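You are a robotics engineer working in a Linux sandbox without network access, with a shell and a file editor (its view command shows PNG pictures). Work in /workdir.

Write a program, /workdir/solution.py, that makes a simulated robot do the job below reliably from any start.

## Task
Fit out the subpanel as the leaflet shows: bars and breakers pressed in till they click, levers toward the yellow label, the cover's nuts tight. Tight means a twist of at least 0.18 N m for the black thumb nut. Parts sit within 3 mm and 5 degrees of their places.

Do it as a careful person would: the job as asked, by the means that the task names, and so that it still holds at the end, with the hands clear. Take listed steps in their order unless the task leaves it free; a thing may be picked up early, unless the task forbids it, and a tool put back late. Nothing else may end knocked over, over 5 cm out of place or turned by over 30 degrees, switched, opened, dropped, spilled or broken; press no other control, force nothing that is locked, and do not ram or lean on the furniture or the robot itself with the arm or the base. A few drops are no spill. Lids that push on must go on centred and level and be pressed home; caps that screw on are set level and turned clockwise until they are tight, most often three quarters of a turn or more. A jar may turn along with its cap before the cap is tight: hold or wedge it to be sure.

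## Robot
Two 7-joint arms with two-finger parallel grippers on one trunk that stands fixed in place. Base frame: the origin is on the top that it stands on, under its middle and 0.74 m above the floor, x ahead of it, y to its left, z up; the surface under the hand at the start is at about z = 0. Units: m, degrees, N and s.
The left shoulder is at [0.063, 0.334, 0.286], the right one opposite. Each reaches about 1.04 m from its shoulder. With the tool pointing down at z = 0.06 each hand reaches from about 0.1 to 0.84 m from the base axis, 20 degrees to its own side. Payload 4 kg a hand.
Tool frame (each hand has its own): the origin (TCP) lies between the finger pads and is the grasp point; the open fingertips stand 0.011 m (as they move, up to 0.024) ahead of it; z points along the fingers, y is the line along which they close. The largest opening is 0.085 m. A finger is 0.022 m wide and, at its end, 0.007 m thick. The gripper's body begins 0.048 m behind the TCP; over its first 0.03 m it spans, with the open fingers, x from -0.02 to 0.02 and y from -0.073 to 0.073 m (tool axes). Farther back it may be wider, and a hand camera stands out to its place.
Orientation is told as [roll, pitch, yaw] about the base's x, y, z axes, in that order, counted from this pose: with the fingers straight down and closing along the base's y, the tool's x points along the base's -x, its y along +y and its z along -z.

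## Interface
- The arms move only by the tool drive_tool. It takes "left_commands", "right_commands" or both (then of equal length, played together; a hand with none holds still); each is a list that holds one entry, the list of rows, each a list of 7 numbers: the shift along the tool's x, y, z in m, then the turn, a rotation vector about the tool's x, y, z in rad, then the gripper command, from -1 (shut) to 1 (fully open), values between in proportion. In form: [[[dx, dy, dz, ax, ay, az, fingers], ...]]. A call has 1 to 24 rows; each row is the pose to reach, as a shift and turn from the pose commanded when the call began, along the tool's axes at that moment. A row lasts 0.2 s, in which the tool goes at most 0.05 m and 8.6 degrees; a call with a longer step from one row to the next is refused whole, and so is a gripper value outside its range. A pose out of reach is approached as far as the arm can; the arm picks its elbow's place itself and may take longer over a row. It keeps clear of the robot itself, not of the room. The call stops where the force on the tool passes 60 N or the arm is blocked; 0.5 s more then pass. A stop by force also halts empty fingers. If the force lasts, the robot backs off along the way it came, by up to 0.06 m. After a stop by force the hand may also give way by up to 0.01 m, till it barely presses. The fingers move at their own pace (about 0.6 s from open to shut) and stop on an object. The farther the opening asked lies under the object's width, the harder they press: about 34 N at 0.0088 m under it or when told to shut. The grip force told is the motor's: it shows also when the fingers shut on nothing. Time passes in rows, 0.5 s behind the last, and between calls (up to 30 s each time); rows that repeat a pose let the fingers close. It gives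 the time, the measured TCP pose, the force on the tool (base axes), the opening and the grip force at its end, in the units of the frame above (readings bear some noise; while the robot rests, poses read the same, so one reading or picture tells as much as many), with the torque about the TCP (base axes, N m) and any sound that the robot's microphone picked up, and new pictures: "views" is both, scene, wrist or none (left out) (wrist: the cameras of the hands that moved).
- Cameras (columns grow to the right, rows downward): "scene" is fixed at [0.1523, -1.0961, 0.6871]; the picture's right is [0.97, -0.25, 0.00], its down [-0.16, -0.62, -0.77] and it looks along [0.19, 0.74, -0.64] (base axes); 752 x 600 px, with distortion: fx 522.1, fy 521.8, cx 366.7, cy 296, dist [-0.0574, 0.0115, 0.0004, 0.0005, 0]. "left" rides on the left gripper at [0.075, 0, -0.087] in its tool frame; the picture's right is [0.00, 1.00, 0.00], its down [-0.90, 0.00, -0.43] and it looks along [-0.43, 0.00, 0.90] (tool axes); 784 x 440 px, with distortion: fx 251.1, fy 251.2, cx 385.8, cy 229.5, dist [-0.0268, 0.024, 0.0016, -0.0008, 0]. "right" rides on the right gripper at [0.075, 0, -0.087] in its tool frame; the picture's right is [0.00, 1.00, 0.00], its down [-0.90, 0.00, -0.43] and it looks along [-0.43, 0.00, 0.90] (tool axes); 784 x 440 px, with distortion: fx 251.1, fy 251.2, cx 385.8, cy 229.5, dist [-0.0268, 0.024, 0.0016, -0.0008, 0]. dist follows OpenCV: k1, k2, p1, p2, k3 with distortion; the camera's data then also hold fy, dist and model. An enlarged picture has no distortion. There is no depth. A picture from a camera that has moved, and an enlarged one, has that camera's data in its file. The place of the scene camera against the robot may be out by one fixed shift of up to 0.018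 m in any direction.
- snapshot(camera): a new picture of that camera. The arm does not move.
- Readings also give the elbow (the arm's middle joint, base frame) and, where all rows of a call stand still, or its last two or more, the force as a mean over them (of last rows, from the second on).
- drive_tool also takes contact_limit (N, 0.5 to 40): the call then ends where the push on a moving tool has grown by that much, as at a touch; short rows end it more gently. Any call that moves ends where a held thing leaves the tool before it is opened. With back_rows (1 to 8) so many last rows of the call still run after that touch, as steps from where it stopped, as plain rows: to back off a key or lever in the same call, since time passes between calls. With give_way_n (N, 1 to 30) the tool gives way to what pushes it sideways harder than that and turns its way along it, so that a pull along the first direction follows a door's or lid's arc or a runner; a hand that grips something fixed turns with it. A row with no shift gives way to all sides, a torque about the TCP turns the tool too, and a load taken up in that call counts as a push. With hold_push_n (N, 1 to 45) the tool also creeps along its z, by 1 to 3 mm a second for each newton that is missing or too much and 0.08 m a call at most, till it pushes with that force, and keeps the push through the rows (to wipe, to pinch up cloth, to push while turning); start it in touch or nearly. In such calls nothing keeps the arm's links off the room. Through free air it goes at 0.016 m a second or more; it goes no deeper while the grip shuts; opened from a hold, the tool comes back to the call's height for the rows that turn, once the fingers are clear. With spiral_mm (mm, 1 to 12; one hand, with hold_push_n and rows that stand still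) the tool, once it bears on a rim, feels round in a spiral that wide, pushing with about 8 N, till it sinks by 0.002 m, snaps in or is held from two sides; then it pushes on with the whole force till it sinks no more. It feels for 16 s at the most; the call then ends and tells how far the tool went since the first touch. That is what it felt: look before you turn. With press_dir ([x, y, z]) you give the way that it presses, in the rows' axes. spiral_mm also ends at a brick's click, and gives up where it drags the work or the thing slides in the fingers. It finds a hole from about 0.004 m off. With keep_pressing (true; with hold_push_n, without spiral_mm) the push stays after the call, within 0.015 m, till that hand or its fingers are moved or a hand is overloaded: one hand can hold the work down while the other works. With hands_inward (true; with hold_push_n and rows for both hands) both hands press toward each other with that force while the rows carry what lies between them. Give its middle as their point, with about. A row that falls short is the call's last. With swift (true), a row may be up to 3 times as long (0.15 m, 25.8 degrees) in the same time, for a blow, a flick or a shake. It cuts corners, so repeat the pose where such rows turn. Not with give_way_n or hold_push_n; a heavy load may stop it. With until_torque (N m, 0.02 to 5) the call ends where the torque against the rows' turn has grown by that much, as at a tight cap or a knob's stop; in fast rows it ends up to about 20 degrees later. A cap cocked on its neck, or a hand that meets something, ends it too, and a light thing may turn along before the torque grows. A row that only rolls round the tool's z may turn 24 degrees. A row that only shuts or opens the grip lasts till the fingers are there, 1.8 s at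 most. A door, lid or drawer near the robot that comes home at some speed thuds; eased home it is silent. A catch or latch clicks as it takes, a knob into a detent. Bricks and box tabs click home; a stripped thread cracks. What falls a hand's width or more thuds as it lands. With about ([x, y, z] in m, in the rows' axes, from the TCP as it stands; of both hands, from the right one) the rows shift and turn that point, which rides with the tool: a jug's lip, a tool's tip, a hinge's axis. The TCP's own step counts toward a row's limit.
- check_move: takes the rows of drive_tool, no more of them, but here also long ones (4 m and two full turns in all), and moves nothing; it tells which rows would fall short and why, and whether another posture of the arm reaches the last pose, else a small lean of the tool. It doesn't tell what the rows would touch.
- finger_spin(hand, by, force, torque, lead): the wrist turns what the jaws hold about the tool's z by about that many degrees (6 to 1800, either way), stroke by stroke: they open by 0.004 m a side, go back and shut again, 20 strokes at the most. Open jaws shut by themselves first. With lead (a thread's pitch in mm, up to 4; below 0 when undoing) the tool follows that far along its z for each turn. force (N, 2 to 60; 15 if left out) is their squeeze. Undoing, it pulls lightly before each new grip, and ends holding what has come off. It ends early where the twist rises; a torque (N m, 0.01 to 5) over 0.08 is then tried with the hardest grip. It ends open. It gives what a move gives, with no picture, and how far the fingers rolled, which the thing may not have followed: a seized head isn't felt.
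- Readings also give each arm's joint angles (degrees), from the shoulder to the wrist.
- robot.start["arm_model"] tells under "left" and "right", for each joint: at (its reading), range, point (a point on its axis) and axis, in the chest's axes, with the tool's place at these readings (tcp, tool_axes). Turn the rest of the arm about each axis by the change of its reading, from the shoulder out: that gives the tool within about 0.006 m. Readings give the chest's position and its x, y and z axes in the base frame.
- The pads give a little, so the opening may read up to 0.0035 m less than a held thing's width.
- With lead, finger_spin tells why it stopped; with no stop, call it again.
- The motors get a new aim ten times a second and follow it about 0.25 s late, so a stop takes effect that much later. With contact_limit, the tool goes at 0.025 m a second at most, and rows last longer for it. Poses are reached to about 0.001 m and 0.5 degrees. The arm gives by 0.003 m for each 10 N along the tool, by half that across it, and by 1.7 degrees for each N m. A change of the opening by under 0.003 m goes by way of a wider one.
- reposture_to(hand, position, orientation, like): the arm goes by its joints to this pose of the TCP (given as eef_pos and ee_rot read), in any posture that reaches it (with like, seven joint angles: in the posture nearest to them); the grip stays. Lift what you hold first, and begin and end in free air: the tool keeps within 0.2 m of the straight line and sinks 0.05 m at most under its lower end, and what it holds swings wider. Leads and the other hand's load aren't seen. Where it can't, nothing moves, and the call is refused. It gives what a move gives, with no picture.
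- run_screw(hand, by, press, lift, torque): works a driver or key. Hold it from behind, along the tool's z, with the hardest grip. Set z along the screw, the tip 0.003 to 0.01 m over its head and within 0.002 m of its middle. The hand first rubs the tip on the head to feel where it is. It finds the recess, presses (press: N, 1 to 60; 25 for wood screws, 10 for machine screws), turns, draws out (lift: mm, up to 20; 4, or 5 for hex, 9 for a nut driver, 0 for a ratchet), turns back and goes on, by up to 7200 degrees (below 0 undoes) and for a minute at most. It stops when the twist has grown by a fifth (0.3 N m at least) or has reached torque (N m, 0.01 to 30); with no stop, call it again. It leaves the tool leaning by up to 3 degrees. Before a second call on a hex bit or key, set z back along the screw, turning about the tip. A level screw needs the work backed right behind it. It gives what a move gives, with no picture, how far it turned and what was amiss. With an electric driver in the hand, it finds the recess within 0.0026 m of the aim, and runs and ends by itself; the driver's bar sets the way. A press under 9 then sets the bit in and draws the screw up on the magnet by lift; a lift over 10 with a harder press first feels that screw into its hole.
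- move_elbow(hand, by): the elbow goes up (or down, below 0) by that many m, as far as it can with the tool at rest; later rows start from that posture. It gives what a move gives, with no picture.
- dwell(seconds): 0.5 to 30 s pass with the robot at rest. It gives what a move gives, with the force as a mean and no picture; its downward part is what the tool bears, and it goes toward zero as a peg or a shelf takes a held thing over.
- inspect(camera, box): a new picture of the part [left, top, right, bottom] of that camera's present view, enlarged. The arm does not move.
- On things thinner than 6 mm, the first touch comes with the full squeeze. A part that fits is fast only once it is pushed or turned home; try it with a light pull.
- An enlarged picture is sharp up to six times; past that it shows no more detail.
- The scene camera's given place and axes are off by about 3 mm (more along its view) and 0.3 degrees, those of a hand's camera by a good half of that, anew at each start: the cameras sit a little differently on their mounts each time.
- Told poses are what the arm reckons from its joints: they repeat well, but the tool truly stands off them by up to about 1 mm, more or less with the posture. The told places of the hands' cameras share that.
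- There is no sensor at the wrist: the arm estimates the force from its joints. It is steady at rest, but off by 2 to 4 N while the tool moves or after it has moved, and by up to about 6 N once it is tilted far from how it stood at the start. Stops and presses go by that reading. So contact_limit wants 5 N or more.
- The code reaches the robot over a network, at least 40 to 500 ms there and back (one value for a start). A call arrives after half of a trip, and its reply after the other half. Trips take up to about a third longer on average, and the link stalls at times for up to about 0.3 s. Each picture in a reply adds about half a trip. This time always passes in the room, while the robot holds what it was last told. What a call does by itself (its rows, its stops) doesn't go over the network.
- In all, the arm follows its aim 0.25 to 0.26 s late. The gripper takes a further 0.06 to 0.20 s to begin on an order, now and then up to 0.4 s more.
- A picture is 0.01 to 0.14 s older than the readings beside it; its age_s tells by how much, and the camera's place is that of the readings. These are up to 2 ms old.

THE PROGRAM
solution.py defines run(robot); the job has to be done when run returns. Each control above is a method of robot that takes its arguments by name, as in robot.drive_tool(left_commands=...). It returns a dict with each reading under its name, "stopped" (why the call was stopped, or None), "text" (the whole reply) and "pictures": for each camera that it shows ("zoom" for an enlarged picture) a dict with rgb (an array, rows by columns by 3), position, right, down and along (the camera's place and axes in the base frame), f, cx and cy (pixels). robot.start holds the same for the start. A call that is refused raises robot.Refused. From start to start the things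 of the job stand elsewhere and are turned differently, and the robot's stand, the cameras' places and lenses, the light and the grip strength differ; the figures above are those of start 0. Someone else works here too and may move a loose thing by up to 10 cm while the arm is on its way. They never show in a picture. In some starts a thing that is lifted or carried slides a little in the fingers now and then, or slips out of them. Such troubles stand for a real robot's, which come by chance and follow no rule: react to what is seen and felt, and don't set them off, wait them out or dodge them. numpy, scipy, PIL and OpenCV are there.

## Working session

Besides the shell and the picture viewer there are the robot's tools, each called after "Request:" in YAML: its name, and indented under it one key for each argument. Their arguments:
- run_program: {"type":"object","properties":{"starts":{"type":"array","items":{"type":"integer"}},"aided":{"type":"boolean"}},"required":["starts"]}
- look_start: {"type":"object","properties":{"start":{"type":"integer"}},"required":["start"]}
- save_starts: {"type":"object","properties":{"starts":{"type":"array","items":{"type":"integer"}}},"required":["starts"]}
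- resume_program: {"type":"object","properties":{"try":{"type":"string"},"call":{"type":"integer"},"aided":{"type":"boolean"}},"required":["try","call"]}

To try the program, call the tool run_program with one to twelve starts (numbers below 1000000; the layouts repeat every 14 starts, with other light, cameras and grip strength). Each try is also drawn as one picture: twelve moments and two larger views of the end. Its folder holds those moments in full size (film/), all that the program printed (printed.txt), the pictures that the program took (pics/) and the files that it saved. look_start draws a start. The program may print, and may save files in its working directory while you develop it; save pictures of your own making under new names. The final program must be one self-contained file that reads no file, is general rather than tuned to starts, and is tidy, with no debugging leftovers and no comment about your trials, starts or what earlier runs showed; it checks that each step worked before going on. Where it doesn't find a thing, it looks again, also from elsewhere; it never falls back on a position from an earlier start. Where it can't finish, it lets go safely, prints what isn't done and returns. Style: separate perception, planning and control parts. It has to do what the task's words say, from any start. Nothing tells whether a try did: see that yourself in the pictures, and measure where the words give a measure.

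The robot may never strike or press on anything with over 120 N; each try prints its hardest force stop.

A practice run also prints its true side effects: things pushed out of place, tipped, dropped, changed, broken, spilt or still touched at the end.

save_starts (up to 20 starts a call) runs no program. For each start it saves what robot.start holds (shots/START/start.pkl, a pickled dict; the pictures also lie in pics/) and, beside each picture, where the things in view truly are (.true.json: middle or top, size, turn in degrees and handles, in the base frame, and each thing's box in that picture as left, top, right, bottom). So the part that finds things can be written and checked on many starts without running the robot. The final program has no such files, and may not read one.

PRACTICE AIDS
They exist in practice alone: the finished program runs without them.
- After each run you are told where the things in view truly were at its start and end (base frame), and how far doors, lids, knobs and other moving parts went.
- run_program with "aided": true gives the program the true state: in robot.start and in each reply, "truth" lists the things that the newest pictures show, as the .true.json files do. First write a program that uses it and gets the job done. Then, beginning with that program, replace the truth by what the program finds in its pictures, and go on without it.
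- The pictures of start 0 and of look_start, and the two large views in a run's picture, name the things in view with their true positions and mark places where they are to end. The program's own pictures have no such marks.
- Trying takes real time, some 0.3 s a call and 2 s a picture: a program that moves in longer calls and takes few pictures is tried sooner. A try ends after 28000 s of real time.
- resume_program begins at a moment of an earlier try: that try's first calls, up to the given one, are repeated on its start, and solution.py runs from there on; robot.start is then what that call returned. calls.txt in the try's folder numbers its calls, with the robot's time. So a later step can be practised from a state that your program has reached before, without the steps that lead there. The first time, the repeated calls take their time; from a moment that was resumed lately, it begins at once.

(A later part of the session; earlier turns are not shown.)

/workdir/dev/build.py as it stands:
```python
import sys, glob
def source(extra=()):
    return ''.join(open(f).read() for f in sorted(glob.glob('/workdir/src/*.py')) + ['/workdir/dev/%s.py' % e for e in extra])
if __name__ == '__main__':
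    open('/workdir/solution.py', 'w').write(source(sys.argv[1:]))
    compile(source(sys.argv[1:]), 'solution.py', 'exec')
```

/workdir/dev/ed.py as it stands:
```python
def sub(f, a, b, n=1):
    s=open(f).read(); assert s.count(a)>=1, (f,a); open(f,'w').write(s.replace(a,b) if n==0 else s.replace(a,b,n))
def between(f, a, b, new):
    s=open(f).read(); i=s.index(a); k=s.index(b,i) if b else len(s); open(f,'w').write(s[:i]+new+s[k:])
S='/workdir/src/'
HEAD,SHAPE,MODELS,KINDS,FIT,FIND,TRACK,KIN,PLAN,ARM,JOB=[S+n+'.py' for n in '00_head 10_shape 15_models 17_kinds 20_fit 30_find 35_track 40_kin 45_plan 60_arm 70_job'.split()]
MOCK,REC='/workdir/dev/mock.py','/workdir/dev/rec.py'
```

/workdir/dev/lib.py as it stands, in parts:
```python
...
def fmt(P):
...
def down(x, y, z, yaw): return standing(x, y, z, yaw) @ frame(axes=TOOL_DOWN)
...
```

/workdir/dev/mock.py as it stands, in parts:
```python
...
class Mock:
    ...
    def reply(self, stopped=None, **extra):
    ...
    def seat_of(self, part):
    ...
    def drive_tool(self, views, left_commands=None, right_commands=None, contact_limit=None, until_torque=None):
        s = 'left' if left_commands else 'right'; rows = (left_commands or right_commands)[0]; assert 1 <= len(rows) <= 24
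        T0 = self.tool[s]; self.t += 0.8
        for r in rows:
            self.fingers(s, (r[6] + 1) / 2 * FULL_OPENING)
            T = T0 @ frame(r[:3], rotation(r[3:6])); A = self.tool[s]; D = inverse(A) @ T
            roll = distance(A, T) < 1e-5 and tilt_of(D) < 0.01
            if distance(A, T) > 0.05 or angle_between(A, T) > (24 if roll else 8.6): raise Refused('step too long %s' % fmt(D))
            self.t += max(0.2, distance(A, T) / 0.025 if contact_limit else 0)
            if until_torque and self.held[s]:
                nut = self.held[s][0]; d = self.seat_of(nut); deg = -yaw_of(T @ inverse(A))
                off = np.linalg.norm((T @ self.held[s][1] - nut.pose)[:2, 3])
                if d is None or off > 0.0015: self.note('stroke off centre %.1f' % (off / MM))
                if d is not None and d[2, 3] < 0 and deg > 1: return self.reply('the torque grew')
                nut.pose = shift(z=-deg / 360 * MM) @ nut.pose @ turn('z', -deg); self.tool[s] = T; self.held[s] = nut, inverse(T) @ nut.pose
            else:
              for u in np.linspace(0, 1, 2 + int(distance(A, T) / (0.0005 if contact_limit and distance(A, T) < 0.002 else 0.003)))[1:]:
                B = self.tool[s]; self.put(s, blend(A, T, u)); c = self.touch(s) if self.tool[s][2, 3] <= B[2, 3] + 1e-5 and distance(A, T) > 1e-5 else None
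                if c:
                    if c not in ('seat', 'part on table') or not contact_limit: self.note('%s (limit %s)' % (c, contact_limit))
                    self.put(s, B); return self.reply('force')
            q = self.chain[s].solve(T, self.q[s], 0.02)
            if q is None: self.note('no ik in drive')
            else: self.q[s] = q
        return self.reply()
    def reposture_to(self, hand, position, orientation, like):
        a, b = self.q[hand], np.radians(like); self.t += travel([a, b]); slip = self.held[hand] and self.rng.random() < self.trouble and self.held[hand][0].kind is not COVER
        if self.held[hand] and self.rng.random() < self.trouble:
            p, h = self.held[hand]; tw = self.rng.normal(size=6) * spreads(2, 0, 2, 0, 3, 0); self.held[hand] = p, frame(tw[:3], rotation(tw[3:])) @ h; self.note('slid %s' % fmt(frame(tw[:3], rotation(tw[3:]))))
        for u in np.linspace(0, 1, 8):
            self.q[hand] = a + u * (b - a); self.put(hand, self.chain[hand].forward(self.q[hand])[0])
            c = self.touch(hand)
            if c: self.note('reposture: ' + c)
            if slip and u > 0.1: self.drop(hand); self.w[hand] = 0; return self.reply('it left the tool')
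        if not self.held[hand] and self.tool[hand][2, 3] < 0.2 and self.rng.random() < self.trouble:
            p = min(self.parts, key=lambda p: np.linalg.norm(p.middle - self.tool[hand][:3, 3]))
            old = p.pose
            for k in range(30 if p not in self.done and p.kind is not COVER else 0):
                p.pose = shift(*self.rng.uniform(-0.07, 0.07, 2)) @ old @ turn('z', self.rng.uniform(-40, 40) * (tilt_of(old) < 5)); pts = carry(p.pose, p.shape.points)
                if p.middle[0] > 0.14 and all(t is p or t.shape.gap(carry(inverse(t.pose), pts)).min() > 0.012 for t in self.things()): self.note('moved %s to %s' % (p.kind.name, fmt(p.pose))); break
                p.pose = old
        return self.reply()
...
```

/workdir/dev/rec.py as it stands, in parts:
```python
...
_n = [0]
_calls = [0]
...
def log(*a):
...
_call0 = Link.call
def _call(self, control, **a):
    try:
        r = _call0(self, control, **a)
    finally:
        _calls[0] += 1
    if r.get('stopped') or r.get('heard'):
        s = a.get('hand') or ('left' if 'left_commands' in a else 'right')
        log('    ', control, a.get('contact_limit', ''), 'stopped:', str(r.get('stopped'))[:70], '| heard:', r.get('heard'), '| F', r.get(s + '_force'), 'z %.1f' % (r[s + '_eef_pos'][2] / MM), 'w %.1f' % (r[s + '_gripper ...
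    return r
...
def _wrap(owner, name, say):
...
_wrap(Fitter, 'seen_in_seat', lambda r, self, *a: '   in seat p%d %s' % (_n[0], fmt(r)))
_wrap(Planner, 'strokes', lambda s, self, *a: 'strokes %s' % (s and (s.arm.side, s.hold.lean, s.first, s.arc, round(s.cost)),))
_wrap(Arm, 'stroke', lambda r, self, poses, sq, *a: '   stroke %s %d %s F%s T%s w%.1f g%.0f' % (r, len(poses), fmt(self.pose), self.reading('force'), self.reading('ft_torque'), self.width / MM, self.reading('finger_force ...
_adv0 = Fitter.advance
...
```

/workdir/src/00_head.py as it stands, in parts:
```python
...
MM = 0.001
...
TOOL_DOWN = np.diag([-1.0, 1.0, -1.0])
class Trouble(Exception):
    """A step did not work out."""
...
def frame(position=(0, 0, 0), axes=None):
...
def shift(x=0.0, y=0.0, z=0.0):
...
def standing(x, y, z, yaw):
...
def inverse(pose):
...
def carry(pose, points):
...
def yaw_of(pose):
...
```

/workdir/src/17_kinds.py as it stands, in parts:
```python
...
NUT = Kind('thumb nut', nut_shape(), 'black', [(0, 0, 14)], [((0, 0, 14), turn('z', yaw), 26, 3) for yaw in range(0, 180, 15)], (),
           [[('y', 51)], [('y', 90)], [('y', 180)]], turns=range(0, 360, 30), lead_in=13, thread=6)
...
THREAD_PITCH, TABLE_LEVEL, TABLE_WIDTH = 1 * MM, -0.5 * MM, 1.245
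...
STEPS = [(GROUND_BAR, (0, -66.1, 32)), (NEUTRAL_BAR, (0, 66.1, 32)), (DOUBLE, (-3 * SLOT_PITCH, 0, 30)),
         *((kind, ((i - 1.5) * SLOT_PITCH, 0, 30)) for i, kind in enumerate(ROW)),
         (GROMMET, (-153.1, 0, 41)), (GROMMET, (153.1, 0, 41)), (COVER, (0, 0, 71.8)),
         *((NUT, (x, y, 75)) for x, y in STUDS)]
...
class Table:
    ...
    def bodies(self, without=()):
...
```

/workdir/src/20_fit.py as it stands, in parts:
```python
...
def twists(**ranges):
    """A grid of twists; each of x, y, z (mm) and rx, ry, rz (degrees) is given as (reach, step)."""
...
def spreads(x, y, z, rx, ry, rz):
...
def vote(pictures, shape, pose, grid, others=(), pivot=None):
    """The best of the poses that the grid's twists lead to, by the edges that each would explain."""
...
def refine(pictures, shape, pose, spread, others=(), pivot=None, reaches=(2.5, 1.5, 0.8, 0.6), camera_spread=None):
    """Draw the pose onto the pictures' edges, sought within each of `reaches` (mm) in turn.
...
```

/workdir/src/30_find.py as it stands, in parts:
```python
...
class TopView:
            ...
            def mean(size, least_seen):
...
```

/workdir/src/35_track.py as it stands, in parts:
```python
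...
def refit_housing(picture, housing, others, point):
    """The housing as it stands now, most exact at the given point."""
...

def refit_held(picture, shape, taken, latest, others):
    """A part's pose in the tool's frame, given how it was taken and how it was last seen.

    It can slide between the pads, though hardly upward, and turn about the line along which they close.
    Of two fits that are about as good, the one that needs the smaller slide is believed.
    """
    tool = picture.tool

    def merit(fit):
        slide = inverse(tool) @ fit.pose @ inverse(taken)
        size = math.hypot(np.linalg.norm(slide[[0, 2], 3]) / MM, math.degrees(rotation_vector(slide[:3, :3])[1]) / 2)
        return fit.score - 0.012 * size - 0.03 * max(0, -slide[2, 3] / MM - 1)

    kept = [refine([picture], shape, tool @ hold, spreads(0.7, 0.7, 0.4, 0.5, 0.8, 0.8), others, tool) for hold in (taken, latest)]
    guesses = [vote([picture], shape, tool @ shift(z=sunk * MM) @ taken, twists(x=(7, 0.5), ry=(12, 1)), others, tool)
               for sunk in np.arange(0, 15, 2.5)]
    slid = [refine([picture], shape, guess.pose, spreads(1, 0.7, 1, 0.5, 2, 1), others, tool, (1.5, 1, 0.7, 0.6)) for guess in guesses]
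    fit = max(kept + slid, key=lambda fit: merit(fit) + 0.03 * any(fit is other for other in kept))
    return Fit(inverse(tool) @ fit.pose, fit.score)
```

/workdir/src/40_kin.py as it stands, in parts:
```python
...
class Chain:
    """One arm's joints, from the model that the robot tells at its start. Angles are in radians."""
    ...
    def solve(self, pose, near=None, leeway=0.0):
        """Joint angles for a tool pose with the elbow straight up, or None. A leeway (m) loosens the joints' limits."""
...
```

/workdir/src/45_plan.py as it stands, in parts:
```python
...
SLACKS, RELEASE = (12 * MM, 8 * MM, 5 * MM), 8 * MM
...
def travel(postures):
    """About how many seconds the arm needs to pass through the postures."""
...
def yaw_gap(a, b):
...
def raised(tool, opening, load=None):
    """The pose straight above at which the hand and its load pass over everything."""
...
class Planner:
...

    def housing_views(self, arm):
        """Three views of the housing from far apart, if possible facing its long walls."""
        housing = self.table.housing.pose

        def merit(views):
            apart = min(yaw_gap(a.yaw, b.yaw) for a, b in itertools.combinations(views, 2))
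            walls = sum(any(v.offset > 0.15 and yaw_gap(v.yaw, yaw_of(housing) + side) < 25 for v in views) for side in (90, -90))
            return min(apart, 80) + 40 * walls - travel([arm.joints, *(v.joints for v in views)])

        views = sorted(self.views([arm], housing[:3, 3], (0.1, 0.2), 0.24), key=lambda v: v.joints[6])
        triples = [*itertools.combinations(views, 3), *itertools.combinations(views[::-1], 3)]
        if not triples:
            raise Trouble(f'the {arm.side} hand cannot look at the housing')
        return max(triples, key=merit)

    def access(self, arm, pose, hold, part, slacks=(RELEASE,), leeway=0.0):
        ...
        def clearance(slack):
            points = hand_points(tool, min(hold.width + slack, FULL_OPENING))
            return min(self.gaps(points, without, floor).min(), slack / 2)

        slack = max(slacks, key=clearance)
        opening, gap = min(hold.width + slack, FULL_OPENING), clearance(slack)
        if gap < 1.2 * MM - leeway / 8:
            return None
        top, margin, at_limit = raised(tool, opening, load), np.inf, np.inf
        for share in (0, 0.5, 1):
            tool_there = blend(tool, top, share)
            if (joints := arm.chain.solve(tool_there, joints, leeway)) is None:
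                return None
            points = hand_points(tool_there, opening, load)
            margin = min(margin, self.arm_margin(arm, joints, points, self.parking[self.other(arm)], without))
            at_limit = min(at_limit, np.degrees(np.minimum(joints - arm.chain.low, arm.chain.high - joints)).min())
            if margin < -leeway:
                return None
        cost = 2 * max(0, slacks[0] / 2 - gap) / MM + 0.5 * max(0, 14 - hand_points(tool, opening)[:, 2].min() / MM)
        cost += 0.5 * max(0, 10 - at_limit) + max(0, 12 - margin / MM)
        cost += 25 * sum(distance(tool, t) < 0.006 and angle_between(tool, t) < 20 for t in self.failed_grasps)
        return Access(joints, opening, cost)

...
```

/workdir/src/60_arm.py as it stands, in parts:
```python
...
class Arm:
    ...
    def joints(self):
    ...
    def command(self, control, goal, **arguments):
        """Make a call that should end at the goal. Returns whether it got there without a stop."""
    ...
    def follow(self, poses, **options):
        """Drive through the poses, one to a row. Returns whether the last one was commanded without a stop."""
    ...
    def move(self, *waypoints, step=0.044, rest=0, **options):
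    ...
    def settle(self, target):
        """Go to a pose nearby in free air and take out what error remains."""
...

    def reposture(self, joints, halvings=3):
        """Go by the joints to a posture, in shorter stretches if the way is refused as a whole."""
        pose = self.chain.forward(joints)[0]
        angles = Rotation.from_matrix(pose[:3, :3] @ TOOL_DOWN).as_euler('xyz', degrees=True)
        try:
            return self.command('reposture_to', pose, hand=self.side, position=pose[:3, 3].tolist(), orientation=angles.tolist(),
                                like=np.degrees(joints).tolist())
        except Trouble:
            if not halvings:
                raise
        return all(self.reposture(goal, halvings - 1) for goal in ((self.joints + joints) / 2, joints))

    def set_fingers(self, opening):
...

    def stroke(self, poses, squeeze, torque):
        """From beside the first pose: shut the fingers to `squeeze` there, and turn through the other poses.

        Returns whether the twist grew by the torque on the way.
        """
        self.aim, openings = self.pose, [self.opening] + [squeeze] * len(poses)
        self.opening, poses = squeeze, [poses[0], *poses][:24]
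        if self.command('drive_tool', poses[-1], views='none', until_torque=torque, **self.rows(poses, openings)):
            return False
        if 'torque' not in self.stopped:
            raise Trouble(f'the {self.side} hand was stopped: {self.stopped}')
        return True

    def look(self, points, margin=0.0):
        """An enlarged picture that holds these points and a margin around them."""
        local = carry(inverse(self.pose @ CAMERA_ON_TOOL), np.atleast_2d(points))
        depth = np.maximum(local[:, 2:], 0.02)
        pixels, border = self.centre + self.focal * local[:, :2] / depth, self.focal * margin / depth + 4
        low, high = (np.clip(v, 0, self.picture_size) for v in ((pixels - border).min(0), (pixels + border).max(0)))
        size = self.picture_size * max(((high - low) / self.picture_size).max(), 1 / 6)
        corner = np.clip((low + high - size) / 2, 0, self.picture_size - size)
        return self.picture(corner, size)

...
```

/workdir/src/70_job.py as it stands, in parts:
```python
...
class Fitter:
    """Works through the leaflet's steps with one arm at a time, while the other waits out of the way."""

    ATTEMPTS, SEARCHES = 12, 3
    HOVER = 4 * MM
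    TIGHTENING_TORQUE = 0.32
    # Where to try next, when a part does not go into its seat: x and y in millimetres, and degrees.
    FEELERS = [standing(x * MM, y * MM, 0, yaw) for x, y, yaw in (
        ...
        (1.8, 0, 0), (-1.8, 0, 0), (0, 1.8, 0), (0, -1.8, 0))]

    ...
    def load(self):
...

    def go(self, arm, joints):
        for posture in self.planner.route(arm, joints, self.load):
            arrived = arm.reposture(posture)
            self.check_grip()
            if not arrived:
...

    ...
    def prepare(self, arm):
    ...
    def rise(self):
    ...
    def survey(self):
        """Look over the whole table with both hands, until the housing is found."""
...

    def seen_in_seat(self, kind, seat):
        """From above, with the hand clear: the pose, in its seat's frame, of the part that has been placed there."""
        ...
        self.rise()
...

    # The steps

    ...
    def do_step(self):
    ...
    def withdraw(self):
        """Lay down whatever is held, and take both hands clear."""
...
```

```bash
cd /workdir/dev; python3 - <<'E'
from ed import *
sub(ARM, "halvings=3", "halvings=4")
between(ARM, "    def stroke(self, poses, squeeze, torque):", "    def look(self, points", '''    def stroke(self, poses, squeeze, stages):
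        """Shut the fingers to `squeeze` and turn through the poses, in so many stages.

        Returns whether the opening changed from stage to stage: the pads then slide over the ridges of what they hold.
        """
        self.set_fingers(squeeze)
        widths = [self.width]
        for stage in np.array_split(poses, stages):
            if not self.follow(list(stage)):
                raise Trouble(f'the {self.side} hand was stopped: {self.stopped}')
            widths.append(self.width)
        return np.ptp(widths) > 0.5 * MM

    def meets_torque(self, torque, degrees):
        """Turn what is between the fingers clockwise, by so many degrees at most. Returns whether it resists with the torque."""
        self.command('finger_spin', None, hand=self.side, by=degrees, torque=torque, lead=THREAD_PITCH / MM)
        self.opening = self.width
        return 'torque' in str(self.stopped)

''')
between(JOB, "    def seen_in_seat(self, kind, seat):", "    # The steps", '''    def look_at_seat(self, kind, seat):
        housing = self.table.housing
        corners = carry(housing.pose @ seat, kind.shape.corners)
        picture = self.arm.look(corners, 0.03)
        fit = refit_housing(picture, housing, [*self.table.bodies([housing]), (kind.shape, housing.pose @ seat)], corners.mean(0))
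        housing.pose = fit.pose if fit.score > 0.45 else housing.pose
        return refit_seated(picture, kind, housing.pose @ seat, self.table.bodies())

    def seen_in_seat(self, kind, seat):
        """From above, with the hand clear: the pose, in its seat's frame, of the part that has been placed there."""
        self.rise()
        point = carry(self.table.housing.pose, seat[:3, 3])
        fit = self.look_at_seat(kind, seat)
        if fit.score < 0.3 and (view := self.planner.second_view(self.arm, point)):
            self.go(self.arm, view.joints)
            fit = self.look_at_seat(kind, seat)
        if fit.score < 0.3:
            self.last_seen.insert(0, point)
            self.placed = None
            raise Trouble('it has not stayed in its seat')
        return inverse(self.table.housing.pose @ seat) @ fit.pose

    def run_down(self, seat, strokes, offset):
        """Turn a nut that stands so far from its seat, stroke by stroke, until it holds against the hardest grip."""
        arm, hold, offset = self.arm, strokes.hold, offset.copy()
        seated = self.table.housing.pose @ seat

        def arc():
            angles = np.linspace(0, strokes.arc, 1 + math.ceil(strokes.arc / (8 if hold.lean else 23)))
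            return [seated @ standing(*offset, strokes.first - degrees) @ inverse(hold.pose) for degrees in angles]

        arm.opening = hold.width + SLACKS[0]
        arm.settle(raised(arc()[0], arm.opening))
        if not arm.move(arc()[0], step=5 * MM, rest=1, contact_limit=8):
            raise Trouble('the hand met something on its way down')
        slid = 0
        for _ in range(math.ceil((offset[2] / THREAD_PITCH + 4) * 360 / strokes.arc)):
            poses = arc()[1:]
            slid = slid + 1 if arm.stroke(poses, hold.width - 9 * MM, min(len(poses), 4) if offset[2] < 1.5 * MM else 1) else 0
            offset[:2] += ((inverse(seated) @ arm.pose @ hold.pose)[:2, 3] - offset[:2]) / 2
            offset[2] = max(0.0, offset[2] - strokes.arc / 360 * THREAD_PITCH)
            arm.opening = hold.width + RELEASE
            arm.follow([arm.aim, *arc()[::-1]])
            if slid > 1:
                return
        raise Trouble('it does not tighten on its stud')

    def tighten(self, seat):
        """Run down the nut that has been set on its stud, try its twist where the hand stands upright, and see that it is down."""
        strokes = self.planner.strokes(seat)
        if not strokes:
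            raise Trouble('there is no room to turn it')
        self.prepare(strokes.arm)
        self.go(strokes.arm, strokes.joints)
        offset = self.seen_in_seat(NUT, seat)[:3, 3]
        self.go(strokes.arm, strokes.joints)
        self.run_down(seat, strokes, offset)
        if not strokes.hold.lean and not self.arm.meets_torque(self.TIGHTENING_TORQUE, min(strokes.arc, 60)):
            raise Trouble('it is not tight yet')
        if self.seen_in_seat(NUT, seat)[2, 3] > 2 * MM:
            raise Trouble('it is not down yet')

''')
sub(JOB, "TIGHTENING_TORQUE = 0.32", "TIGHTENING_TORQUE = 0.25")
sub(TRACK, "def refit_held(", '''def refit_seated(picture, kind, seated, others):
    """A part that should be at this pose in the housing. A nut may still be anywhere on its stud."""
    if not kind.thread:
        return refine([picture], kind.shape, seated, spreads(1, 1, 1, 1, 1, 1), others)
    guess = vote([picture], kind.shape, seated @ shift(z=3 * MM), twists(x=(5, 1), y=(5, 1), z=(6, 3)), others)
    return refine([picture], kind.shape, guess.pose, spreads(2, 2, 4, 0.1, 0.1, 0.1), others)


def refit_held(''')
sub(PLAN, "    def housing_views(self, arm):", '''    def second_view(self, arm, point):
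        """A view of the point with this hand, from another side than its present one."""
        yaw = yaw_of(arm.pose @ frame(axes=TOOL_DOWN))
        views = (view for view in self.views([arm], point, (0.07,), 0.2) if yaw_gap(view.yaw, yaw) > 50)
        return min(views, key=lambda view: travel([arm.joints, view.joints]), default=None)

    def housing_views(self, arm):''')
sub(JOB, '''    def go(self, arm, joints):
        for posture''', '''    def go(self, arm, joints):
        if np.abs(joints - arm.joints).max() < 0.02:
            return
        for posture''')
E
python3 - <<'E'
import sys; sys.path.insert(0,'/workdir/dev')
from lib import *
d=pickle.load(open('/workdir/runs/024_start58/state0643.pkl','rb'))
ch=Chain(d['start'],'right'); print(np.degrees(ch.low).round(), np.degrees(ch.high).round())
T=frame([.5108,.0067,.1612], Rotation.from_euler('xyz',[-179.9,-36.2,59.3],degrees=True).as_matrix())
for dz in (0,-0.06,-0.13):
    j=ch.solve(shift(z=dz)@T, None, 0.02); print(j is not None and np.degrees(j).round())
d=pickle.load(open('/workdir/runs/024_start62/state0916.pkl','rb')); print(fmt(d['housing']), d['arm'])
E
grep -n "== thumb\|picked" /workdir/runs/024_start62/printed.txt | tail
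```

```text
[-169. -120. -169.   10. -169. -111. -169.] [169. 120. 169. 144. 169. 111. 169.]
[ 26.  29.   0. 112. -69.  20.  95.]
[ 27.  36.   0. 115. -98.  19. 126.]
[  27.   46.    0.  116. -124.   23.  154.]
[431.3 173.8 -1.5 | -0.04 0.28 -84.58] right
254:1142 c564 == thumb nut ('left', '[307.1 764.8 7.5 | -0.0 51.0 90.2]', 'relay [329.0 682.5 0.0 | 0.0 0.0 90.0]', 'hold 4 cost 46') (2.2s)
264:1199 c587 == thumb nut ('left', '[616.4 788.6 2.2 | -0.0 -0.0 14.6]', 'relay [500.0 682.5 0.0 | 0.0 0.0 0.0]', 'hold 2 cost 16') (2.6s)
267:1207 c590 == thumb nut ('right', '[256.0 176.3 6.1 | -50.7 -7.0 3.7]', 'relay [257.0 178.5 0.0 | 0.0 0.0 0.0]', 'hold 6 cost 46') (10.3s)
270:1255 c605    picked w 26.9 (26.0) off [0.1 -0.0 0.5 | 0.0 0.0 0.0] 
273:1277 c615 == thumb nut ('right', '[257.0 178.5 0.0 | 0.0 0.0 0.0]', 'seat', 'hold 0 cost 7') (2.0s)
276:1304 c627    picked w 25.5 (26.0) off [-0.1 0.0 -0.0 | 0.0 0.0 0.0] 
322:1456 c718 == thumb nut ('right', '[257.0 178.5 0.0 | 0.0 0.0 0.0]', 'seat', 'hold 0 cost 6') (1.5s)
325:1480 c730    picked w 25.5 (26.0) off [0.4 0.0 -0.1 | 0.0 0.0 0.0] 
371:1636 c821 == thumb nut ('right', '[257.0 178.5 0.0 | 0.0 0.0 0.0]', 'seat', 'hold 0 cost 5') (1.9s)
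374:1660 c833    picked w 25.5 (26.0) off [-0.0 0.0 -0.4 | 0.0 0.0 0.0] 
```

```bash
cd /workdir/dev; python3 - <<'E'
from ed import *
sub(PLAN, '''        top, margin, at_limit = raised(tool, opening, load), np.inf, np.inf''', '''        top, margin, at_limit, wrist_bend = raised(tool, opening, load), np.inf, np.inf, np.inf''')
sub(PLAN, '''            if margin < -leeway:
                return None
        cost =''', '''            wrist_bend = min(wrist_bend, abs(math.degrees(joints[5])))
            if margin < -leeway:
                return None
        cost =''')
sub(PLAN, "cost += 0.5 * max(0, 10 - at_limit) + max(0, 12 - margin / MM)", "cost += 0.5 * max(0, 10 - at_limit) + 0.6 * max(0, 35 - wrist_bend) + max(0, 12 - margin / MM)")
sub(MOCK, "if until_torque and self.held[s]:", "if self.held[s] and self.held[s][0] in self.done and self.held[s][0].kind is NUT:")
sub(MOCK, '''                if d is not None and d[2, 3] < 0 and deg > 1: return self.reply('the torque grew')
                nut.pose''', '''                if d is not None and d[2, 3] < 0 and deg > 1: self.w[s] = 0.026 + 0.001 * self.rng.random(); deg = 0
                nut.pose''')
sub(MOCK, "    def reposture_to(self", '''    def finger_spin(self, hand, by, torque, lead):
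        self.t += 6; self.w[hand] = 0.04
        nut = min(self.parts, key=lambda p: np.linalg.norm(p.middle - self.tool[hand][:3, 3])); d = self.seat_of(nut)
        return self.reply('the twist rose to the torque asked for' if d is not None and d[2, 3] < 0 else None)
    def reposture_to(self''')
sub(REC, "lambda r, self, poses, sq, *a: '   stroke %s %d %s F%s T%s w%.1f g%.0f' % (r, len(poses),", "lambda r, self, poses, sq, n: '   stroke %s %d %s F%s T%s w%.1f g%.0f' % (r, n,")
sub(REC, "_wrap(Planner, 'strokes'", "_wrap(Fitter, 'look_at_seat', lambda r, self, *a: '   seat look p%d %.2f' % (_n[0], r.score))\n_wrap(Planner, 'strokes'")
sub(REC, '''    try:
        r = _call0(self, control, **a)
    finally:
        _calls[0] += 1
''', '''    try:
        r = _call0(self, control, **a)
    except Trouble as t:
        log('    REFUSED', t, a.get('like', ''), self.readings.get(a.get('hand', '') + '_joint angles')); raise
    _calls[0] += 1
''')
E
(OMP_NUM_THREADS=1 python3 -W ignore mock.py 0 0 2 4 2>&1 | grep -v "'seat'" > /tmp/m1.txt &) ; OMP_NUM_THREADS=1 python3 -W ignore mock.py 0 6 7 3 2>&1 | grep -v "'seat'"; sleep 20; cat /tmp/m1.txt
```

```text
layout 6
    42 green bar ('left', 'relay [257.0 172.5 0.0 | 0.00 0.00 -90.00]', 'hold 15 cost 74') 3.3s
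    68 green bar ('left', 'relay [167.0 100.5 0.0 | 0.00 0.00 30.00]', 'hold 15 cost 72') 2.4s
The subpanel is fitted out.
== layout 6 done 14 sim 926 calls 499 pics 87 real 67 []
layout 7
   143 green breaker ('left', 'relay [392.0 319.5 0.0 | 0.00 0.00 -90.00]', 'hold 6 cost 34') 1.3s
   533 grommet ('left', 'relay [311.0 310.5 0.0 | 0.00 0.00 150.00]', 'hold 8 cost 61') 2.0s
   678 thumb nut ('right', 'relay [392.0 319.5 0.0 | 0.00 0.00 -30.00]', 'hold 4 cost 52') 7.2s
   872 thumb nut ('left', 'relay [149.0 -67.5 0.0 | 0.00 0.00 -30.00]', 'hold 3 cost 32') 8.8s
thumb nut: it lies otherwise than it seemed
   880 thumb nut ('left', 'relay [149.0 -67.5 0.0 | 0.00 0.00 180.00]', 'hold 4 cost 33') 9.8s
The subpanel is fitted out.
== layout 7 done 14 sim 1078 calls 566 pics 97 real 84 []
layout 3
   303 red breaker ('left', 'relay [392.0 442.5 0.0 | 0.00 0.00 90.00]', 'hold 6 cost 41') 1.9s
   384 blue breaker ('left', 'relay [158.0 100.5 0.0 | 0.00 0.00 -90.00]', 'hold 6 cost 51') 1.3s
   557 grommet ('left', 'relay [158.0 91.5 0.0 | 0.00 0.00 -120.00]', 'hold 6 cost 45') 1.6s
   822 thumb nut ('left', 'relay [347.0 -16.5 0.0 | 0.00 0.00 0.00]', 'hold 6 cost 33') 9.1s
The subpanel is fitted out.
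== layout 3 done 14 sim 1011 calls 543 pics 93 real 71 []
layout 0
   !! t=635 reposture: hand on thumb nut
The subpanel is fitted out.
== layout 0 done 14 sim 930 calls 485 pics 84 real 56 ['reposture: hand on thumb nut']
layout 2
   140 green breaker ('left', 'relay [401.0 4.5 0.0 | 0.00 0.00 180.00]', 'hold 8 cost 32') 2.0s
   499 grommet ('left', 'relay [113.0 85.5 0.0 | 0.00 0.00 180.00]', 'hold 3 cost 59') 1.3s
   811 thumb nut ('right', 'relay [300.1 -9.4 5.4 | 0.00 51.00 -150.00]', 'hold 16 cost 61') 10.6s
   861 thumb nut ('left', 'relay [293.0 -13.5 0.0 | 0.00 0.00 -120.00]', 'hold 0 cost 35') 6.8s
The subpanel is fitted out.
== layout 2 done 14 sim 1068 calls 572 pics 96 real 74 []
layout 4
    96 white bar ('right', 'relay [509.0 -463.5 0.0 | 0.00 0.00 -30.00]', 'hold 6 cost 101') 2.9s
   120 white bar ('right', 'relay [509.0 -463.5 0.0 | 0.00 0.00 -30.00]', 'hold 6 cost 60') 2.5s
   421 blue breaker ('left', 'relay [248.0 -67.5 0.0 | 0.00 0.00 -120.00]', 'hold 4 cost 23') 1.9s
   499 yellow breaker ('left', 'relay [122.0 -67.5 0.0 | 0.00 0.00 90.00]', 'hold 2 cost 26') 2.5s
   636 grommet ('right', 'relay [122.0 -67.5 0.0 | 0.00 0.00 120.00]', 'hold 2 cost 59') 1.6s
The subpanel is fitted out.
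== layout 4 done 14 sim 1223 calls 608 pics 96 real 74 []
```

```bash
cd /workdir/dev; python3 - <<'E'
from ed import *
sub(JOB, '''        strokes = self.planner.strokes(seat)
        if not strokes:''', '''        self.rise()
        strokes = self.planner.strokes(seat)
        if not strokes:''')
E
cat tf.sh t_find.py; (OMP_NUM_THREADS=1 python3 -W ignore mock.py 0 0 1 2>&1 | grep -v "'seat'" > /tmp/m1.txt &) ; timeout 500 bash tf.sh 2>&1 | tail -60; cat /tmp/m1.txt
```

```text
export OMP_NUM_THREADS=1
python3 dev/t_find.py 0 1 2 3 4 5 6 > /tmp/f1.txt 2>&1 &
python3 dev/t_find.py 7 8 9 10 11 12 13 > /tmp/f2.txt 2>&1
wait; cat /tmp/f1.txt /tmp/f2.txt
import sys; sys.path.insert(0, '/workdir/dev')
from lib import *
for i in [int(a) for a in sys.argv[1:]]:
    pics = survey_pics(i); H, parts = true_things(i)
    t0 = time.time()
    h = find_housing(pics); l = find_leaflet(pics, [(HOUSING, h.pose)]); t1 = time.time()
    d = inverse(H.pose) @ h.pose
    print(i, 'housing %.2f err %.1f yaw %.1f label %.2f | leaflet %.2f' % (h.score, np.linalg.norm(d[:2, 3]) / MM, yaw_of(d), label_evidence(pics, H.pose), l.score), carry(l.pose, LEAFLET.middle).round(3), round(yaw_of(l.pose)), '%.1fs' % (t1 - t0))
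    T = Table(); T.housing = Thing(HOUSING, h.pose); T.leaflet = Thing(LEAFLET, l.pose); T.span = find_span(pics)
    found = find_parts(pics, [k for k, _ in STEPS], T)
    out = []
    for t in parts:
        m = [f for f in found if np.linalg.norm((f.middle - t.middle)[:2]) < 0.012 and f.kind is t.kind]
        if not m: out.append('MISSING %s %s' % (t.kind.name, t.middle.round(3))); continue
        f = m[0]; found.remove(f)
        dy = (yaw_of(f.pose) - yaw_of(t.pose) + 180) % 360 - 180
        if t.kind.turns != (0,): dy = (dy + 90) % 180 - 90
        if t.kind is NUT: dy = 0
        bad = abs(dy) > 5 or abs(tilt_of(f.pose) - t.tilt) > 10 or np.linalg.norm((f.middle - t.middle)[:2]) > 0.008
        out.append('%s%.2f' % (t.kind.name[:2] + t.kind.name[-1], f.score) + (' (BAD dy %.0f tilt %.0f/%.0f d %.1f)' % (dy, tilt_of(f.pose), t.tilt, np.linalg.norm((f.middle - t.middle)[:2]) / MM) if bad else ''))
    print('   ', np.round(T.span, 2), ' '.join(out), *['EXTRA %s %s %.2f' % (f.kind.name, f.middle.round(3), f.score) for f in found], '%.1fs' % (time.time() - t1))
python3.13: can't open file '/workdir/dev/dev/t_find.py': [Errno 2] No such file or directory
python3.13: can't open file '/workdir/dev/dev/t_find.py': [Errno 2] No such file or directory
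```

```bash
cd /workdir; timeout 550 bash dev/tf.sh 2>&1 | cut -c1-260; cat /tmp/m1.txt
```

```text
0 housing 0.99 err 1.8 yaw 179.9 label 0.00 | leaflet 0.56 [ 0.672 -0.202  0.132] -86 7.1s
    [-0.87  0.38] grt0.96 grt0.87 cor1.00 grr0.89 rer0.84 yer0.89 blr0.92 rer0.82 blr0.89 yer0.90 whr0.87 grr0.89 tht0.92 tht0.94 16.8s
1 housing 0.97 err 0.9 yaw -179.9 label 1.00 | leaflet 0.82 [0.681 0.111 0.132] -90 6.6s
    [-0.46  0.78] grt0.94 grt0.90 cor0.99 grr0.88 rer0.84 yer0.94 blr0.91 rer0.90 blr0.85 yer0.94 whr0.82 grr0.84 tht0.92 tht0.95 19.3s
2 housing 0.98 err 4.2 yaw -179.9 label 1.00 | leaflet 0.55 [0.674 0.192 0.132] -86 6.7s
    [-0.47  0.78] grt0.95 grt0.96 cor0.99 grr0.95 rer0.90 yer0.88 blr0.90 rer0.87 blr0.94 yer0.92 whr0.69 grr0.89 tht0.94 tht0.82 19.5s
3 housing 0.99 err 2.2 yaw -179.7 label 0.00 | leaflet 0.57 [0.594 0.168 0.132] -90 6.6s
    [-0.41  0.84] grt0.96 grt0.96 cor0.99 grr0.93 rer0.94 yer0.92 blr0.95 rer0.85 blr0.93 yer0.89 whr0.78 grr0.86 tht0.95 tht0.92 19.6s
4 housing 0.94 err 1.4 yaw -179.9 label 0.30 | leaflet 0.73 [ 0.644 -0.202  0.132] -92 5.4s
    [-0.81  0.43] grt0.97 grt0.97 cor1.00 grr0.85 rer0.92 yer0.89 blr0.94 rer0.92 blr0.96 yer0.95 whr0.94 grr0.94 tht0.95 tht0.88 11.6s
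5 housing 0.98 err 2.1 yaw -179.5 label 0.00 | leaflet 0.67 [0.635 0.198 0.132] -88 7.7s
    [-0.41  0.84] grt0.94 cor0.99 grr0.95 rer0.91 yer0.95 blr0.94 rer0.91 blr0.96 yer0.89 whr0.69 grr0.78 tht0.95 tht0.91 EXTRA grommet [0.092 0.25  0.016] 0.93 28.6s
6 housing 0.98 err 1.1 yaw -179.7 label 0.00 | leaflet 0.77 [0.69  0.151 0.132] -92 5.1s
    [-0.46  0.78] grt0.95 grt0.93 cor1.00 grr0.93 rer0.92 yer0.85 blr0.89 rer0.92 blr0.94 yer0.79 whr0.79 grr0.83 tht0.89 tht0.91 15.6s
7 housing 0.96 err 1.3 yaw 179.8 label 1.00 | leaflet 0.72 [0.663 0.121 0.132] -84 8.0s
    [-0.47  0.78] grt0.96 grt0.95 cor0.99 grr0.89 rer0.80 yer0.92 blr0.93 rer0.86 blr0.95 yer0.95 whr0.84 grr0.86 tht0.88 (BAD dy 0 tilt 0/51 d 3.4) tht0.91 17.8s
8 housing 0.93 err 2.3 yaw 0.2 label 1.00 | leaflet 0.78 [0.682 0.103 0.132] -92 8.7s
    [-0.46  0.78] grt0.94 grt0.95 cor1.00 grr0.94 rer0.85 yer0.87 blr0.96 rer0.87 blr0.92 yer0.95 whr0.80 grr0.55 tht0.94 tht0.93 19.4s
9 housing 0.97 err 2.2 yaw -179.6 label 0.00 | leaflet 0.69 [0.681 0.172 0.132] -92 7.4s
    [-0.47  0.78] grt0.94 grt0.96 cor1.00 grr0.87 rer0.90 yer0.94 blr0.92 rer0.89 blr0.84 yer0.81 whr0.93 grr0.73 tht0.91 tht0.90 20.8s
10 housing 0.97 err 1.3 yaw 0.2 label 0.00 | leaflet 0.71 [ 0.672 -0.182  0.132] -92 5.3s
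    [-0.87  0.38] grt0.94 grt0.93 cor0.98 grr0.96 rer0.94 yer0.84 blr0.95 rer0.93 blr0.91 yer0.88 whr0.95 grr0.70 tht0.94 tht0.90 19.1s
11 housing 0.96 err 3.9 yaw 179.9 label 1.00 | leaflet 0.70 [0.671 0.118 0.132] -88 6.6s
    [-0.47  0.78] grt0.92 grt0.88 cor0.99 grr0.86 rer0.83 yer0.93 blr0.97 rer0.84 blr0.92 yer0.84 whr0.97 grr0.82 tht0.91 tht0.90 11.6s
12 housing 0.98 err 1.9 yaw 180.0 label 0.00 | leaflet 0.78 [0.675 0.117 0.132] -90 7.0s
    [-0.46  0.78] grt0.92 grt0.90 cor1.00 grr0.96 rer0.93 yer0.90 blr0.95 rer0.84 blr0.96 yer0.92 whr0.69 grr0.88 tht0.94 tht0.93 20.6s
13 housing 0.98 err 1.8 yaw -179.8 label 0.00 | leaflet 0.54 [0.653 0.04  0.132] -88 6.2s
    [-0.58  0.66] grt0.97 grt0.97 cor0.98 grr0.94 rer0.93 yer0.81 blr0.90 rer0.81 blr0.85 yer0.81 whr0.99 grr0.83 tht0.94 tht0.86 13.1s
layout 0
The subpanel is fitted out.
== layout 0 done 14 sim 933 calls 487 pics 84 real 69 []
layout 1
The subpanel is fitted out.
== layout 1 done 14 sim 937 calls 484 pics 84 real 92 []
```

```bash
cd /workdir; cat > dev/x14.py <<'E'

def run(robot):
    f = Fitter(robot)
    f.survey()
    f.steps = [STEPS[11], STEPS[12], STEPS[13]]
    while f.steps: f.do_step()
    f.withdraw()
E
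python3 dev/build.py rec x14
```

```text
(no output)
```

Request:
run_program:
  starts: [56,60]
  aided: true

```text
start 56: the program ran to its end; ended at 574 s after 266 calls; force stops 0; side effects: none; picture: runs/028_start56/film.png
truly, at the start (base frame, m): subpanel housing middle [0.356, -0.306, 0.044], turned -72.0 degrees; cable grommet middle [0.24, 0.183, 0.019], turned 121.0 degrees; cable grommet middle [0.18, 0.05, 0.015], turned -41.0 degrees; subpanel cover middle [0.369, -0.667, 0.015], turned 4.0 degrees; green double breaker middle [0.24, 0.271, 0.033], turned -37.0 degrees; red breaker middle [0.405, 0.271, 0.033], turned -39.0 degrees; yellow breaker middle [0.381, 0.122, 0.037], turned 25.0 degrees; blue breaker middle [0.483, 0.18, 0.037], turned 93.0 degrees; red breaker middle [0.146, -0.014, 0.033], turned 68.0 degrees; blue breaker middle [0.456, 0.034, 0.037], turned 32.0 degrees; yellow breaker middle [0.437, -0.057, 0.033], turned -94.0 degrees; white neutral bar middle [0.369, -0.667, 0.016], turned 4.0 degrees; green ground bar middle [0.322, 0.014, 0.016], turned 1.0 degrees; black thumb nut middle [0.158, 0.127, 0.011], turned 18.0 degrees; black thumb nut middle [0.317, 0.059, 0.015], turned 120.0 degrees; subpanel leaflet middle [0.668, -0.204, 0.133], turned -87.0 degrees
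truly, at the end (base frame, m): subpanel housing middle [0.357, -0.304, 0.044], turned -73.0 degrees; cable grommet middle [0.24, 0.183, 0.019], turned 121.0 degrees; cable grommet middle [0.18, 0.05, 0.015], turned -41.0 degrees; subpanel cover middle [0.358, -0.305, 0.083], turned 107.0 degrees; green double breaker middle [0.24, 0.271, 0.033], turned -37.0 degrees; red breaker middle [0.405, 0.271, 0.033], turned -39.0 degrees; yellow breaker middle [0.381, 0.122, 0.037], turned 25.0 degrees; blue breaker middle [0.483, 0.18, 0.037], turned 93.0 degrees; red breaker middle [0.146, -0.014, 0.033], turned 68.0 degrees; blue breaker middle [0.456, 0.034, 0.037], turned 32.0 degrees; yellow breaker middle [0.437, -0.057, 0.033], turned -94.0 degrees; white neutral bar middle [0.369, -0.667, 0.016], turned 4.0 degrees; green ground bar middle [0.322, 0.014, 0.016], turned 1.0 degrees; black thumb nut middle [0.467, -0.411, 0.085], turned -178.0 degrees; black thumb nut middle [0.247, -0.197, 0.085], turned 54.0 degrees; brown cover tray middle [0.369, -0.667, 0.007], turned -86.0 degrees
ve_tool 8 stopped: stopped in row 13 (right hand): the force on the tool changed by as mu | heard: None | F [-0.4, -0.6, 1.1] z 113.1 w 25.5 
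 409 c188      drive_tool 16 stopped: stopped in row 6 (right hand): the force on the tool changed by as muc | heard: None | F [-0.9, -1.0, 0.7] z 112.7 w 25.5 
 409 c188    press True at [-1.5 -0.1 2.1 | -0.1 0.6 0.1] 
 412 c190 strokes ('right', 0, -90, 180, 60) 
 423 c192    housing p28 [0.3 2.6 -0.1 | 0.0 -0.0 -0.0] 0.78 
 423 c192    seat look p28 0.93 
 423 c192    in seat p28 [-0.8 -1.2 4.3 | -0.0 0.0 -0.0] 
 433 c198    stroke False 1 [468.2 -410.4 113.8 | 179.9 -0.1 -163.5] F[-3.4 -3.1 -1.4] T[0.31 0.22 0.18] w25.5 g31 
 443 c201    stroke False 1 [468.8 -410.3 113.8 | -179.9 0.3 -163.4] F[-1.5 -2.8 -0.7] T[0.33 0.12 0.37] w25.5 g37 
 450 c204    stroke False 1 [468.6 -409.8 113.6 | -179.9 0.1 -163.5] F[-1.  -4.3 -0.1] T[ 0.44  0.19 -0.01] w25.5 g31 
 458 c207    stroke False 1 [469.2 -410.0 113.1 | -179.9 0.3 -163.6] F[-1.4 -1.7 -0.9] T[ 0.25 -0.03 -0.01] w25.5 g30 
 466 c210    stroke False 1 [469.4 -409.4 112.3 | -179.8 0.0 -163.4] F[-2.2 -2.2 -0.3] T[0.02 0.08 0.14] w25.5 g30 
 474 c213    stroke False 1 [469.8 -409.4 111.8 | -179.8 0.3 -163.2] F[ 2.8  1.4 -1.1] T[ 0.26 -0.25  0.04] w25.5 g30 
 484 c219    stroke False 4 [469.3 -409.6 111.5 | -179.9 -0.1 -163.2] F[-0.5 -2.2 -1.6] T[ 0.29  0.05 -0.04] w25.5 g38 
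 493 c225    stroke False 4 [469.6 -409.8 110.8 | -180.0 -0.2 -163.4] F[-0.1 -3.1 -0.5] T[0.18 0.1  0.08] w25.5 g30 
 503 c231    stroke False 4 [469.2 -409.1 110.2 | -179.9 0.0 -163.5] F[-2. -3. -2.] T[ 0.11 -0.28  0.07] w25.5 g30 
 512 c237    stroke False 4 [468.8 -410.7 110.0 | -179.8 0.1 -163.4] F[ 1.8 -2.9 -1.3] T[ 0.17  0.15 -0.02] w25.5 g30 
 522 c243    stroke False 4 [468.3 -410.1 109.8 | -180.0 -0.3 -163.6] F[-1.2 -4.2 -0.1] T[0.47 0.15 0.19] w25.5 g30 
 531 c249    stroke False 4 [467.8 -411.1 110.0 | -179.8 0.1 -163.5] F[ 1.2 -3.6 -1.1] T[0.34 0.27 0.02] w25.5 g30 
 541 c255    stroke True 4 [466.9 -411.5 111.3 | -179.9 -0.3 -163.1] F[-2.3  0.9  1.9] T[0.21 0.21 0.22] w27.0 g34 
 553 c261    stroke True 4 [467.6 -411.2 112.0 | -179.8 -0.1 -162.8] F[ 2.5 -0.1  0.5] T[0.   0.3  0.45] w27.0 g34 
 569 c263      finger_spin  stopped: the twist at the wrist rose to the torque asked for | heard: None | F [0.7, -0.5, -2.1] z 110.0 w 40.7 2.0
 570 c265    housing p29 [0.1 -2.1 0.1 | -0.0 0.0 0.3] 0.74 
 570 c265    seat look p29 0.91 
 570 c265    in seat p29 [-0.6 -1.0 -1.6 | -0.0 0.0 -0.0]

start 60: the program ran to its end; ended at 625 s after 304 calls; force stops 0; side effects: none; picture: runs/028_start60/film.png
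truly, at the start (base frame, m): subpanel housing middle [0.297, -0.243, 0.044], turned 178.0 degrees; cable grommet middle [0.088, 0.218, 0.015], turned 24.0 degrees; cable grommet middle [0.219, 0.214, 0.019], turned -42.0 degrees; subpanel cover middle [0.294, -0.594, 0.015], turned 9.0 degrees; green double breaker middle [0.265, 0.335, 0.033], turned -176.0 degrees; red breaker middle [0.348, 0.315, 0.033], turned 72.0 degrees; yellow breaker middle [0.113, -0.047, 0.033], turned 32.0 degrees; blue breaker middle [0.451, 0.082, 0.037], turned 35.0 degrees; red breaker middle [0.3, 0.133, 0.037], turned 29.0 degrees; blue breaker middle [0.116, 0.108, 0.033], turned 172.0 degrees; yellow breaker middle [0.425, 0.217, 0.037], turned -59.0 degrees; white neutral bar middle [0.269, -0.397, 0.012], turned -170.0 degrees; green ground bar middle [0.307, 0.045, 0.016], turned 180.0 degrees; black thumb nut middle [0.178, 0.124, 0.015], turned -86.0 degrees; black thumb nut middle [0.487, -0.021, 0.011], turned -38.0 degrees; subpanel leaflet middle [0.639, -0.199, 0.133], turned -92.0 degrees
truly, at the end (base frame, m): subpanel housing middle [0.294, -0.238, 0.044], turned 179.0 degrees; cable grommet middle [0.088, 0.218, 0.015], turned 24.0 degrees; cable grommet middle [0.219, 0.214, 0.019], turned -42.0 degrees; subpanel cover middle [0.293, -0.239, 0.083], turned 179.0 degrees; green double breaker middle [0.265, 0.335, 0.033], turned -176.0 degrees; red breaker middle [0.348, 0.315, 0.033], turned 72.0 degrees; yellow breaker middle [0.113, -0.047, 0.033], turned 32.0 degrees; blue breaker middle [0.451, 0.082, 0.037], turned 35.0 degrees; red breaker middle [0.3, 0.133, 0.037], turned 29.0 degrees; blue breaker middle [0.116, 0.108, 0.033], turned 172.0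 degrees; yellow breaker middle [0.425, 0.217, 0.037], turned -59.0 degrees; white neutral bar middle [0.269, -0.397, 0.012], turned -170.0 degrees; green ground bar middle [0.307, 0.045, 0.016], turned 180.0 degrees; black thumb nut middle [0.158, -0.31, 0.085], turned -91.0 degrees; black thumb nut middle [0.429, -0.167, 0.085], turned -102.0 degrees; brown cover tray middle [0.294, -0.594, 0.007], turned -81.0 degrees
64.9 -315.1 113.1 | -179.8 15.1 -30.0] F[-2.8  0.5  0.1] T[-0.05 -0.15 -0.03] w26.9 g33 
 450 c217    stroke False 1 [164.8 -314.8 112.0 | -179.7 14.9 -30.0] F[-2.1  2.1 -0.6] T[-0.4  -0.39 -0.04] w26.5 g31 
 458 c220    stroke False 1 [165.0 -315.2 111.7 | -179.6 15.0 -30.3] F[-2.   0.7 -0.3] T[-0.07 -0.44 -0.11] w26.9 g29 
 466 c223    stroke False 1 [164.2 -314.7 111.7 | -179.7 15.2 -30.3] F[-5.7  3.9 -1. ] T[-0.18 -0.3  -0.06] w26.5 g32 
 474 c226    stroke False 1 [164.4 -314.6 111.4 | -179.8 15.0 -30.0] F[-0.8  0.1 -0.2] T[-0.16 -0.31 -0.03] w26.9 g29 
 481 c229    stroke False 1 [164.1 -314.4 111.2 | -179.8 15.0 -30.1] F[-1.6  2.4 -0.6] T[-0.25 -0.23  0.02] w26.5 g32 
 489 c232    stroke False 1 [164.3 -314.4 111.0 | -179.8 14.9 -30.3] F[ 1.1  2.2 -0.5] T[-0.25 -0.11 -0.02] w26.9 g33 
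 497 c235    stroke False 1 [164.2 -314.5 110.6 | -179.7 15.2 -30.4] F[-0.8  1.9 -1.5] T[-0.02 -0.02 -0.03] w26.5 g32 
 505 c238    stroke False 1 [164.1 -314.1 110.5 | -179.6 15.2 -30.2] F[-0.8  3.3  0.1] T[-0.08 -0.38  0.05] w26.9 g29 
 513 c241    stroke False 1 [164.1 -314.4 110.1 | -179.7 15.0 -30.2] F[ 0.   1.5 -0.7] T[-0.25 -0.35  0.02] w26.5 g31 
 521 c244    stroke False 1 [163.6 -314.0 109.9 | -179.6 15.1 -30.0] F[-1.3  5.4  0.1] T[-0.37 -0.36 -0.17] w26.9 g30 
 531 c250    stroke False 4 [163.4 -313.9 109.9 | -179.6 15.0 -30.0] F[-0.7  4.7  0.5] T[-0.31 -0.18 -0.05] w26.5 g31 
 540 c256    stroke False 4 [163.5 -313.8 109.5 | -179.7 15.3 -30.0] F[-1.9  5.7 -0.9] T[-0.3  -0.29  0.18] w26.9 g29 
 550 c262    stroke False 4 [163.6 -313.7 109.6 | -179.6 15.3 -30.0] F[-2.   6.1 -0.5] T[-0.4  -0.49 -0.05] w26.5 g32 
 560 c268    stroke False 4 [163.5 -313.5 109.8 | -179.7 15.2 -30.1] F[-1.1  3.5 -0.2] T[ 0.01 -0.27 -0.12] w26.9 g32 
 570 c274    stroke False 4 [162.9 -313.2 109.1 | -179.6 15.3 -29.9] F[-0.9  2.8 -0.3] T[-0.12 -0.14 -0.14] w26.5 g31 
 579 c280    stroke False 4 [163.1 -312.8 108.7 | -179.9 15.1 -30.0] F[0.1 5.4 0.4] T[-0.19 -0.25  0.05] w26.9 g32 
 589 c286    stroke False 4 [163.3 -313.2 108.5 | -179.7 15.1 -30.1] F[ 1.3  4.  -0.7] T[-0.35 -0.02  0.09] w26.5 g32 
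 599 c292    stroke True 4 [162.4 -312.7 108.9 | -179.6 15.4 -29.3] F[-2.1  4.9 -0.8] T[-0.06 -0.33  0.38] w26.9 g36 
 609 c298    stroke True 4 [162.0 -312.5 108.9 | -179.5 15.2 -29.4] F[-1.3  6.4  3.2] T[-0.2  -0.28  0.26] w26.9 g32 
 615 c301    housing p29 [1.3 -1.5 -0.1 | -0.0 -0.0 -0.0] 0.52 
 615 c301    seat look p29 0.80 
 615 c301    in seat p29 [-1.0 -1.2 0.2 | 0.0 -0.0 -0.0]
```

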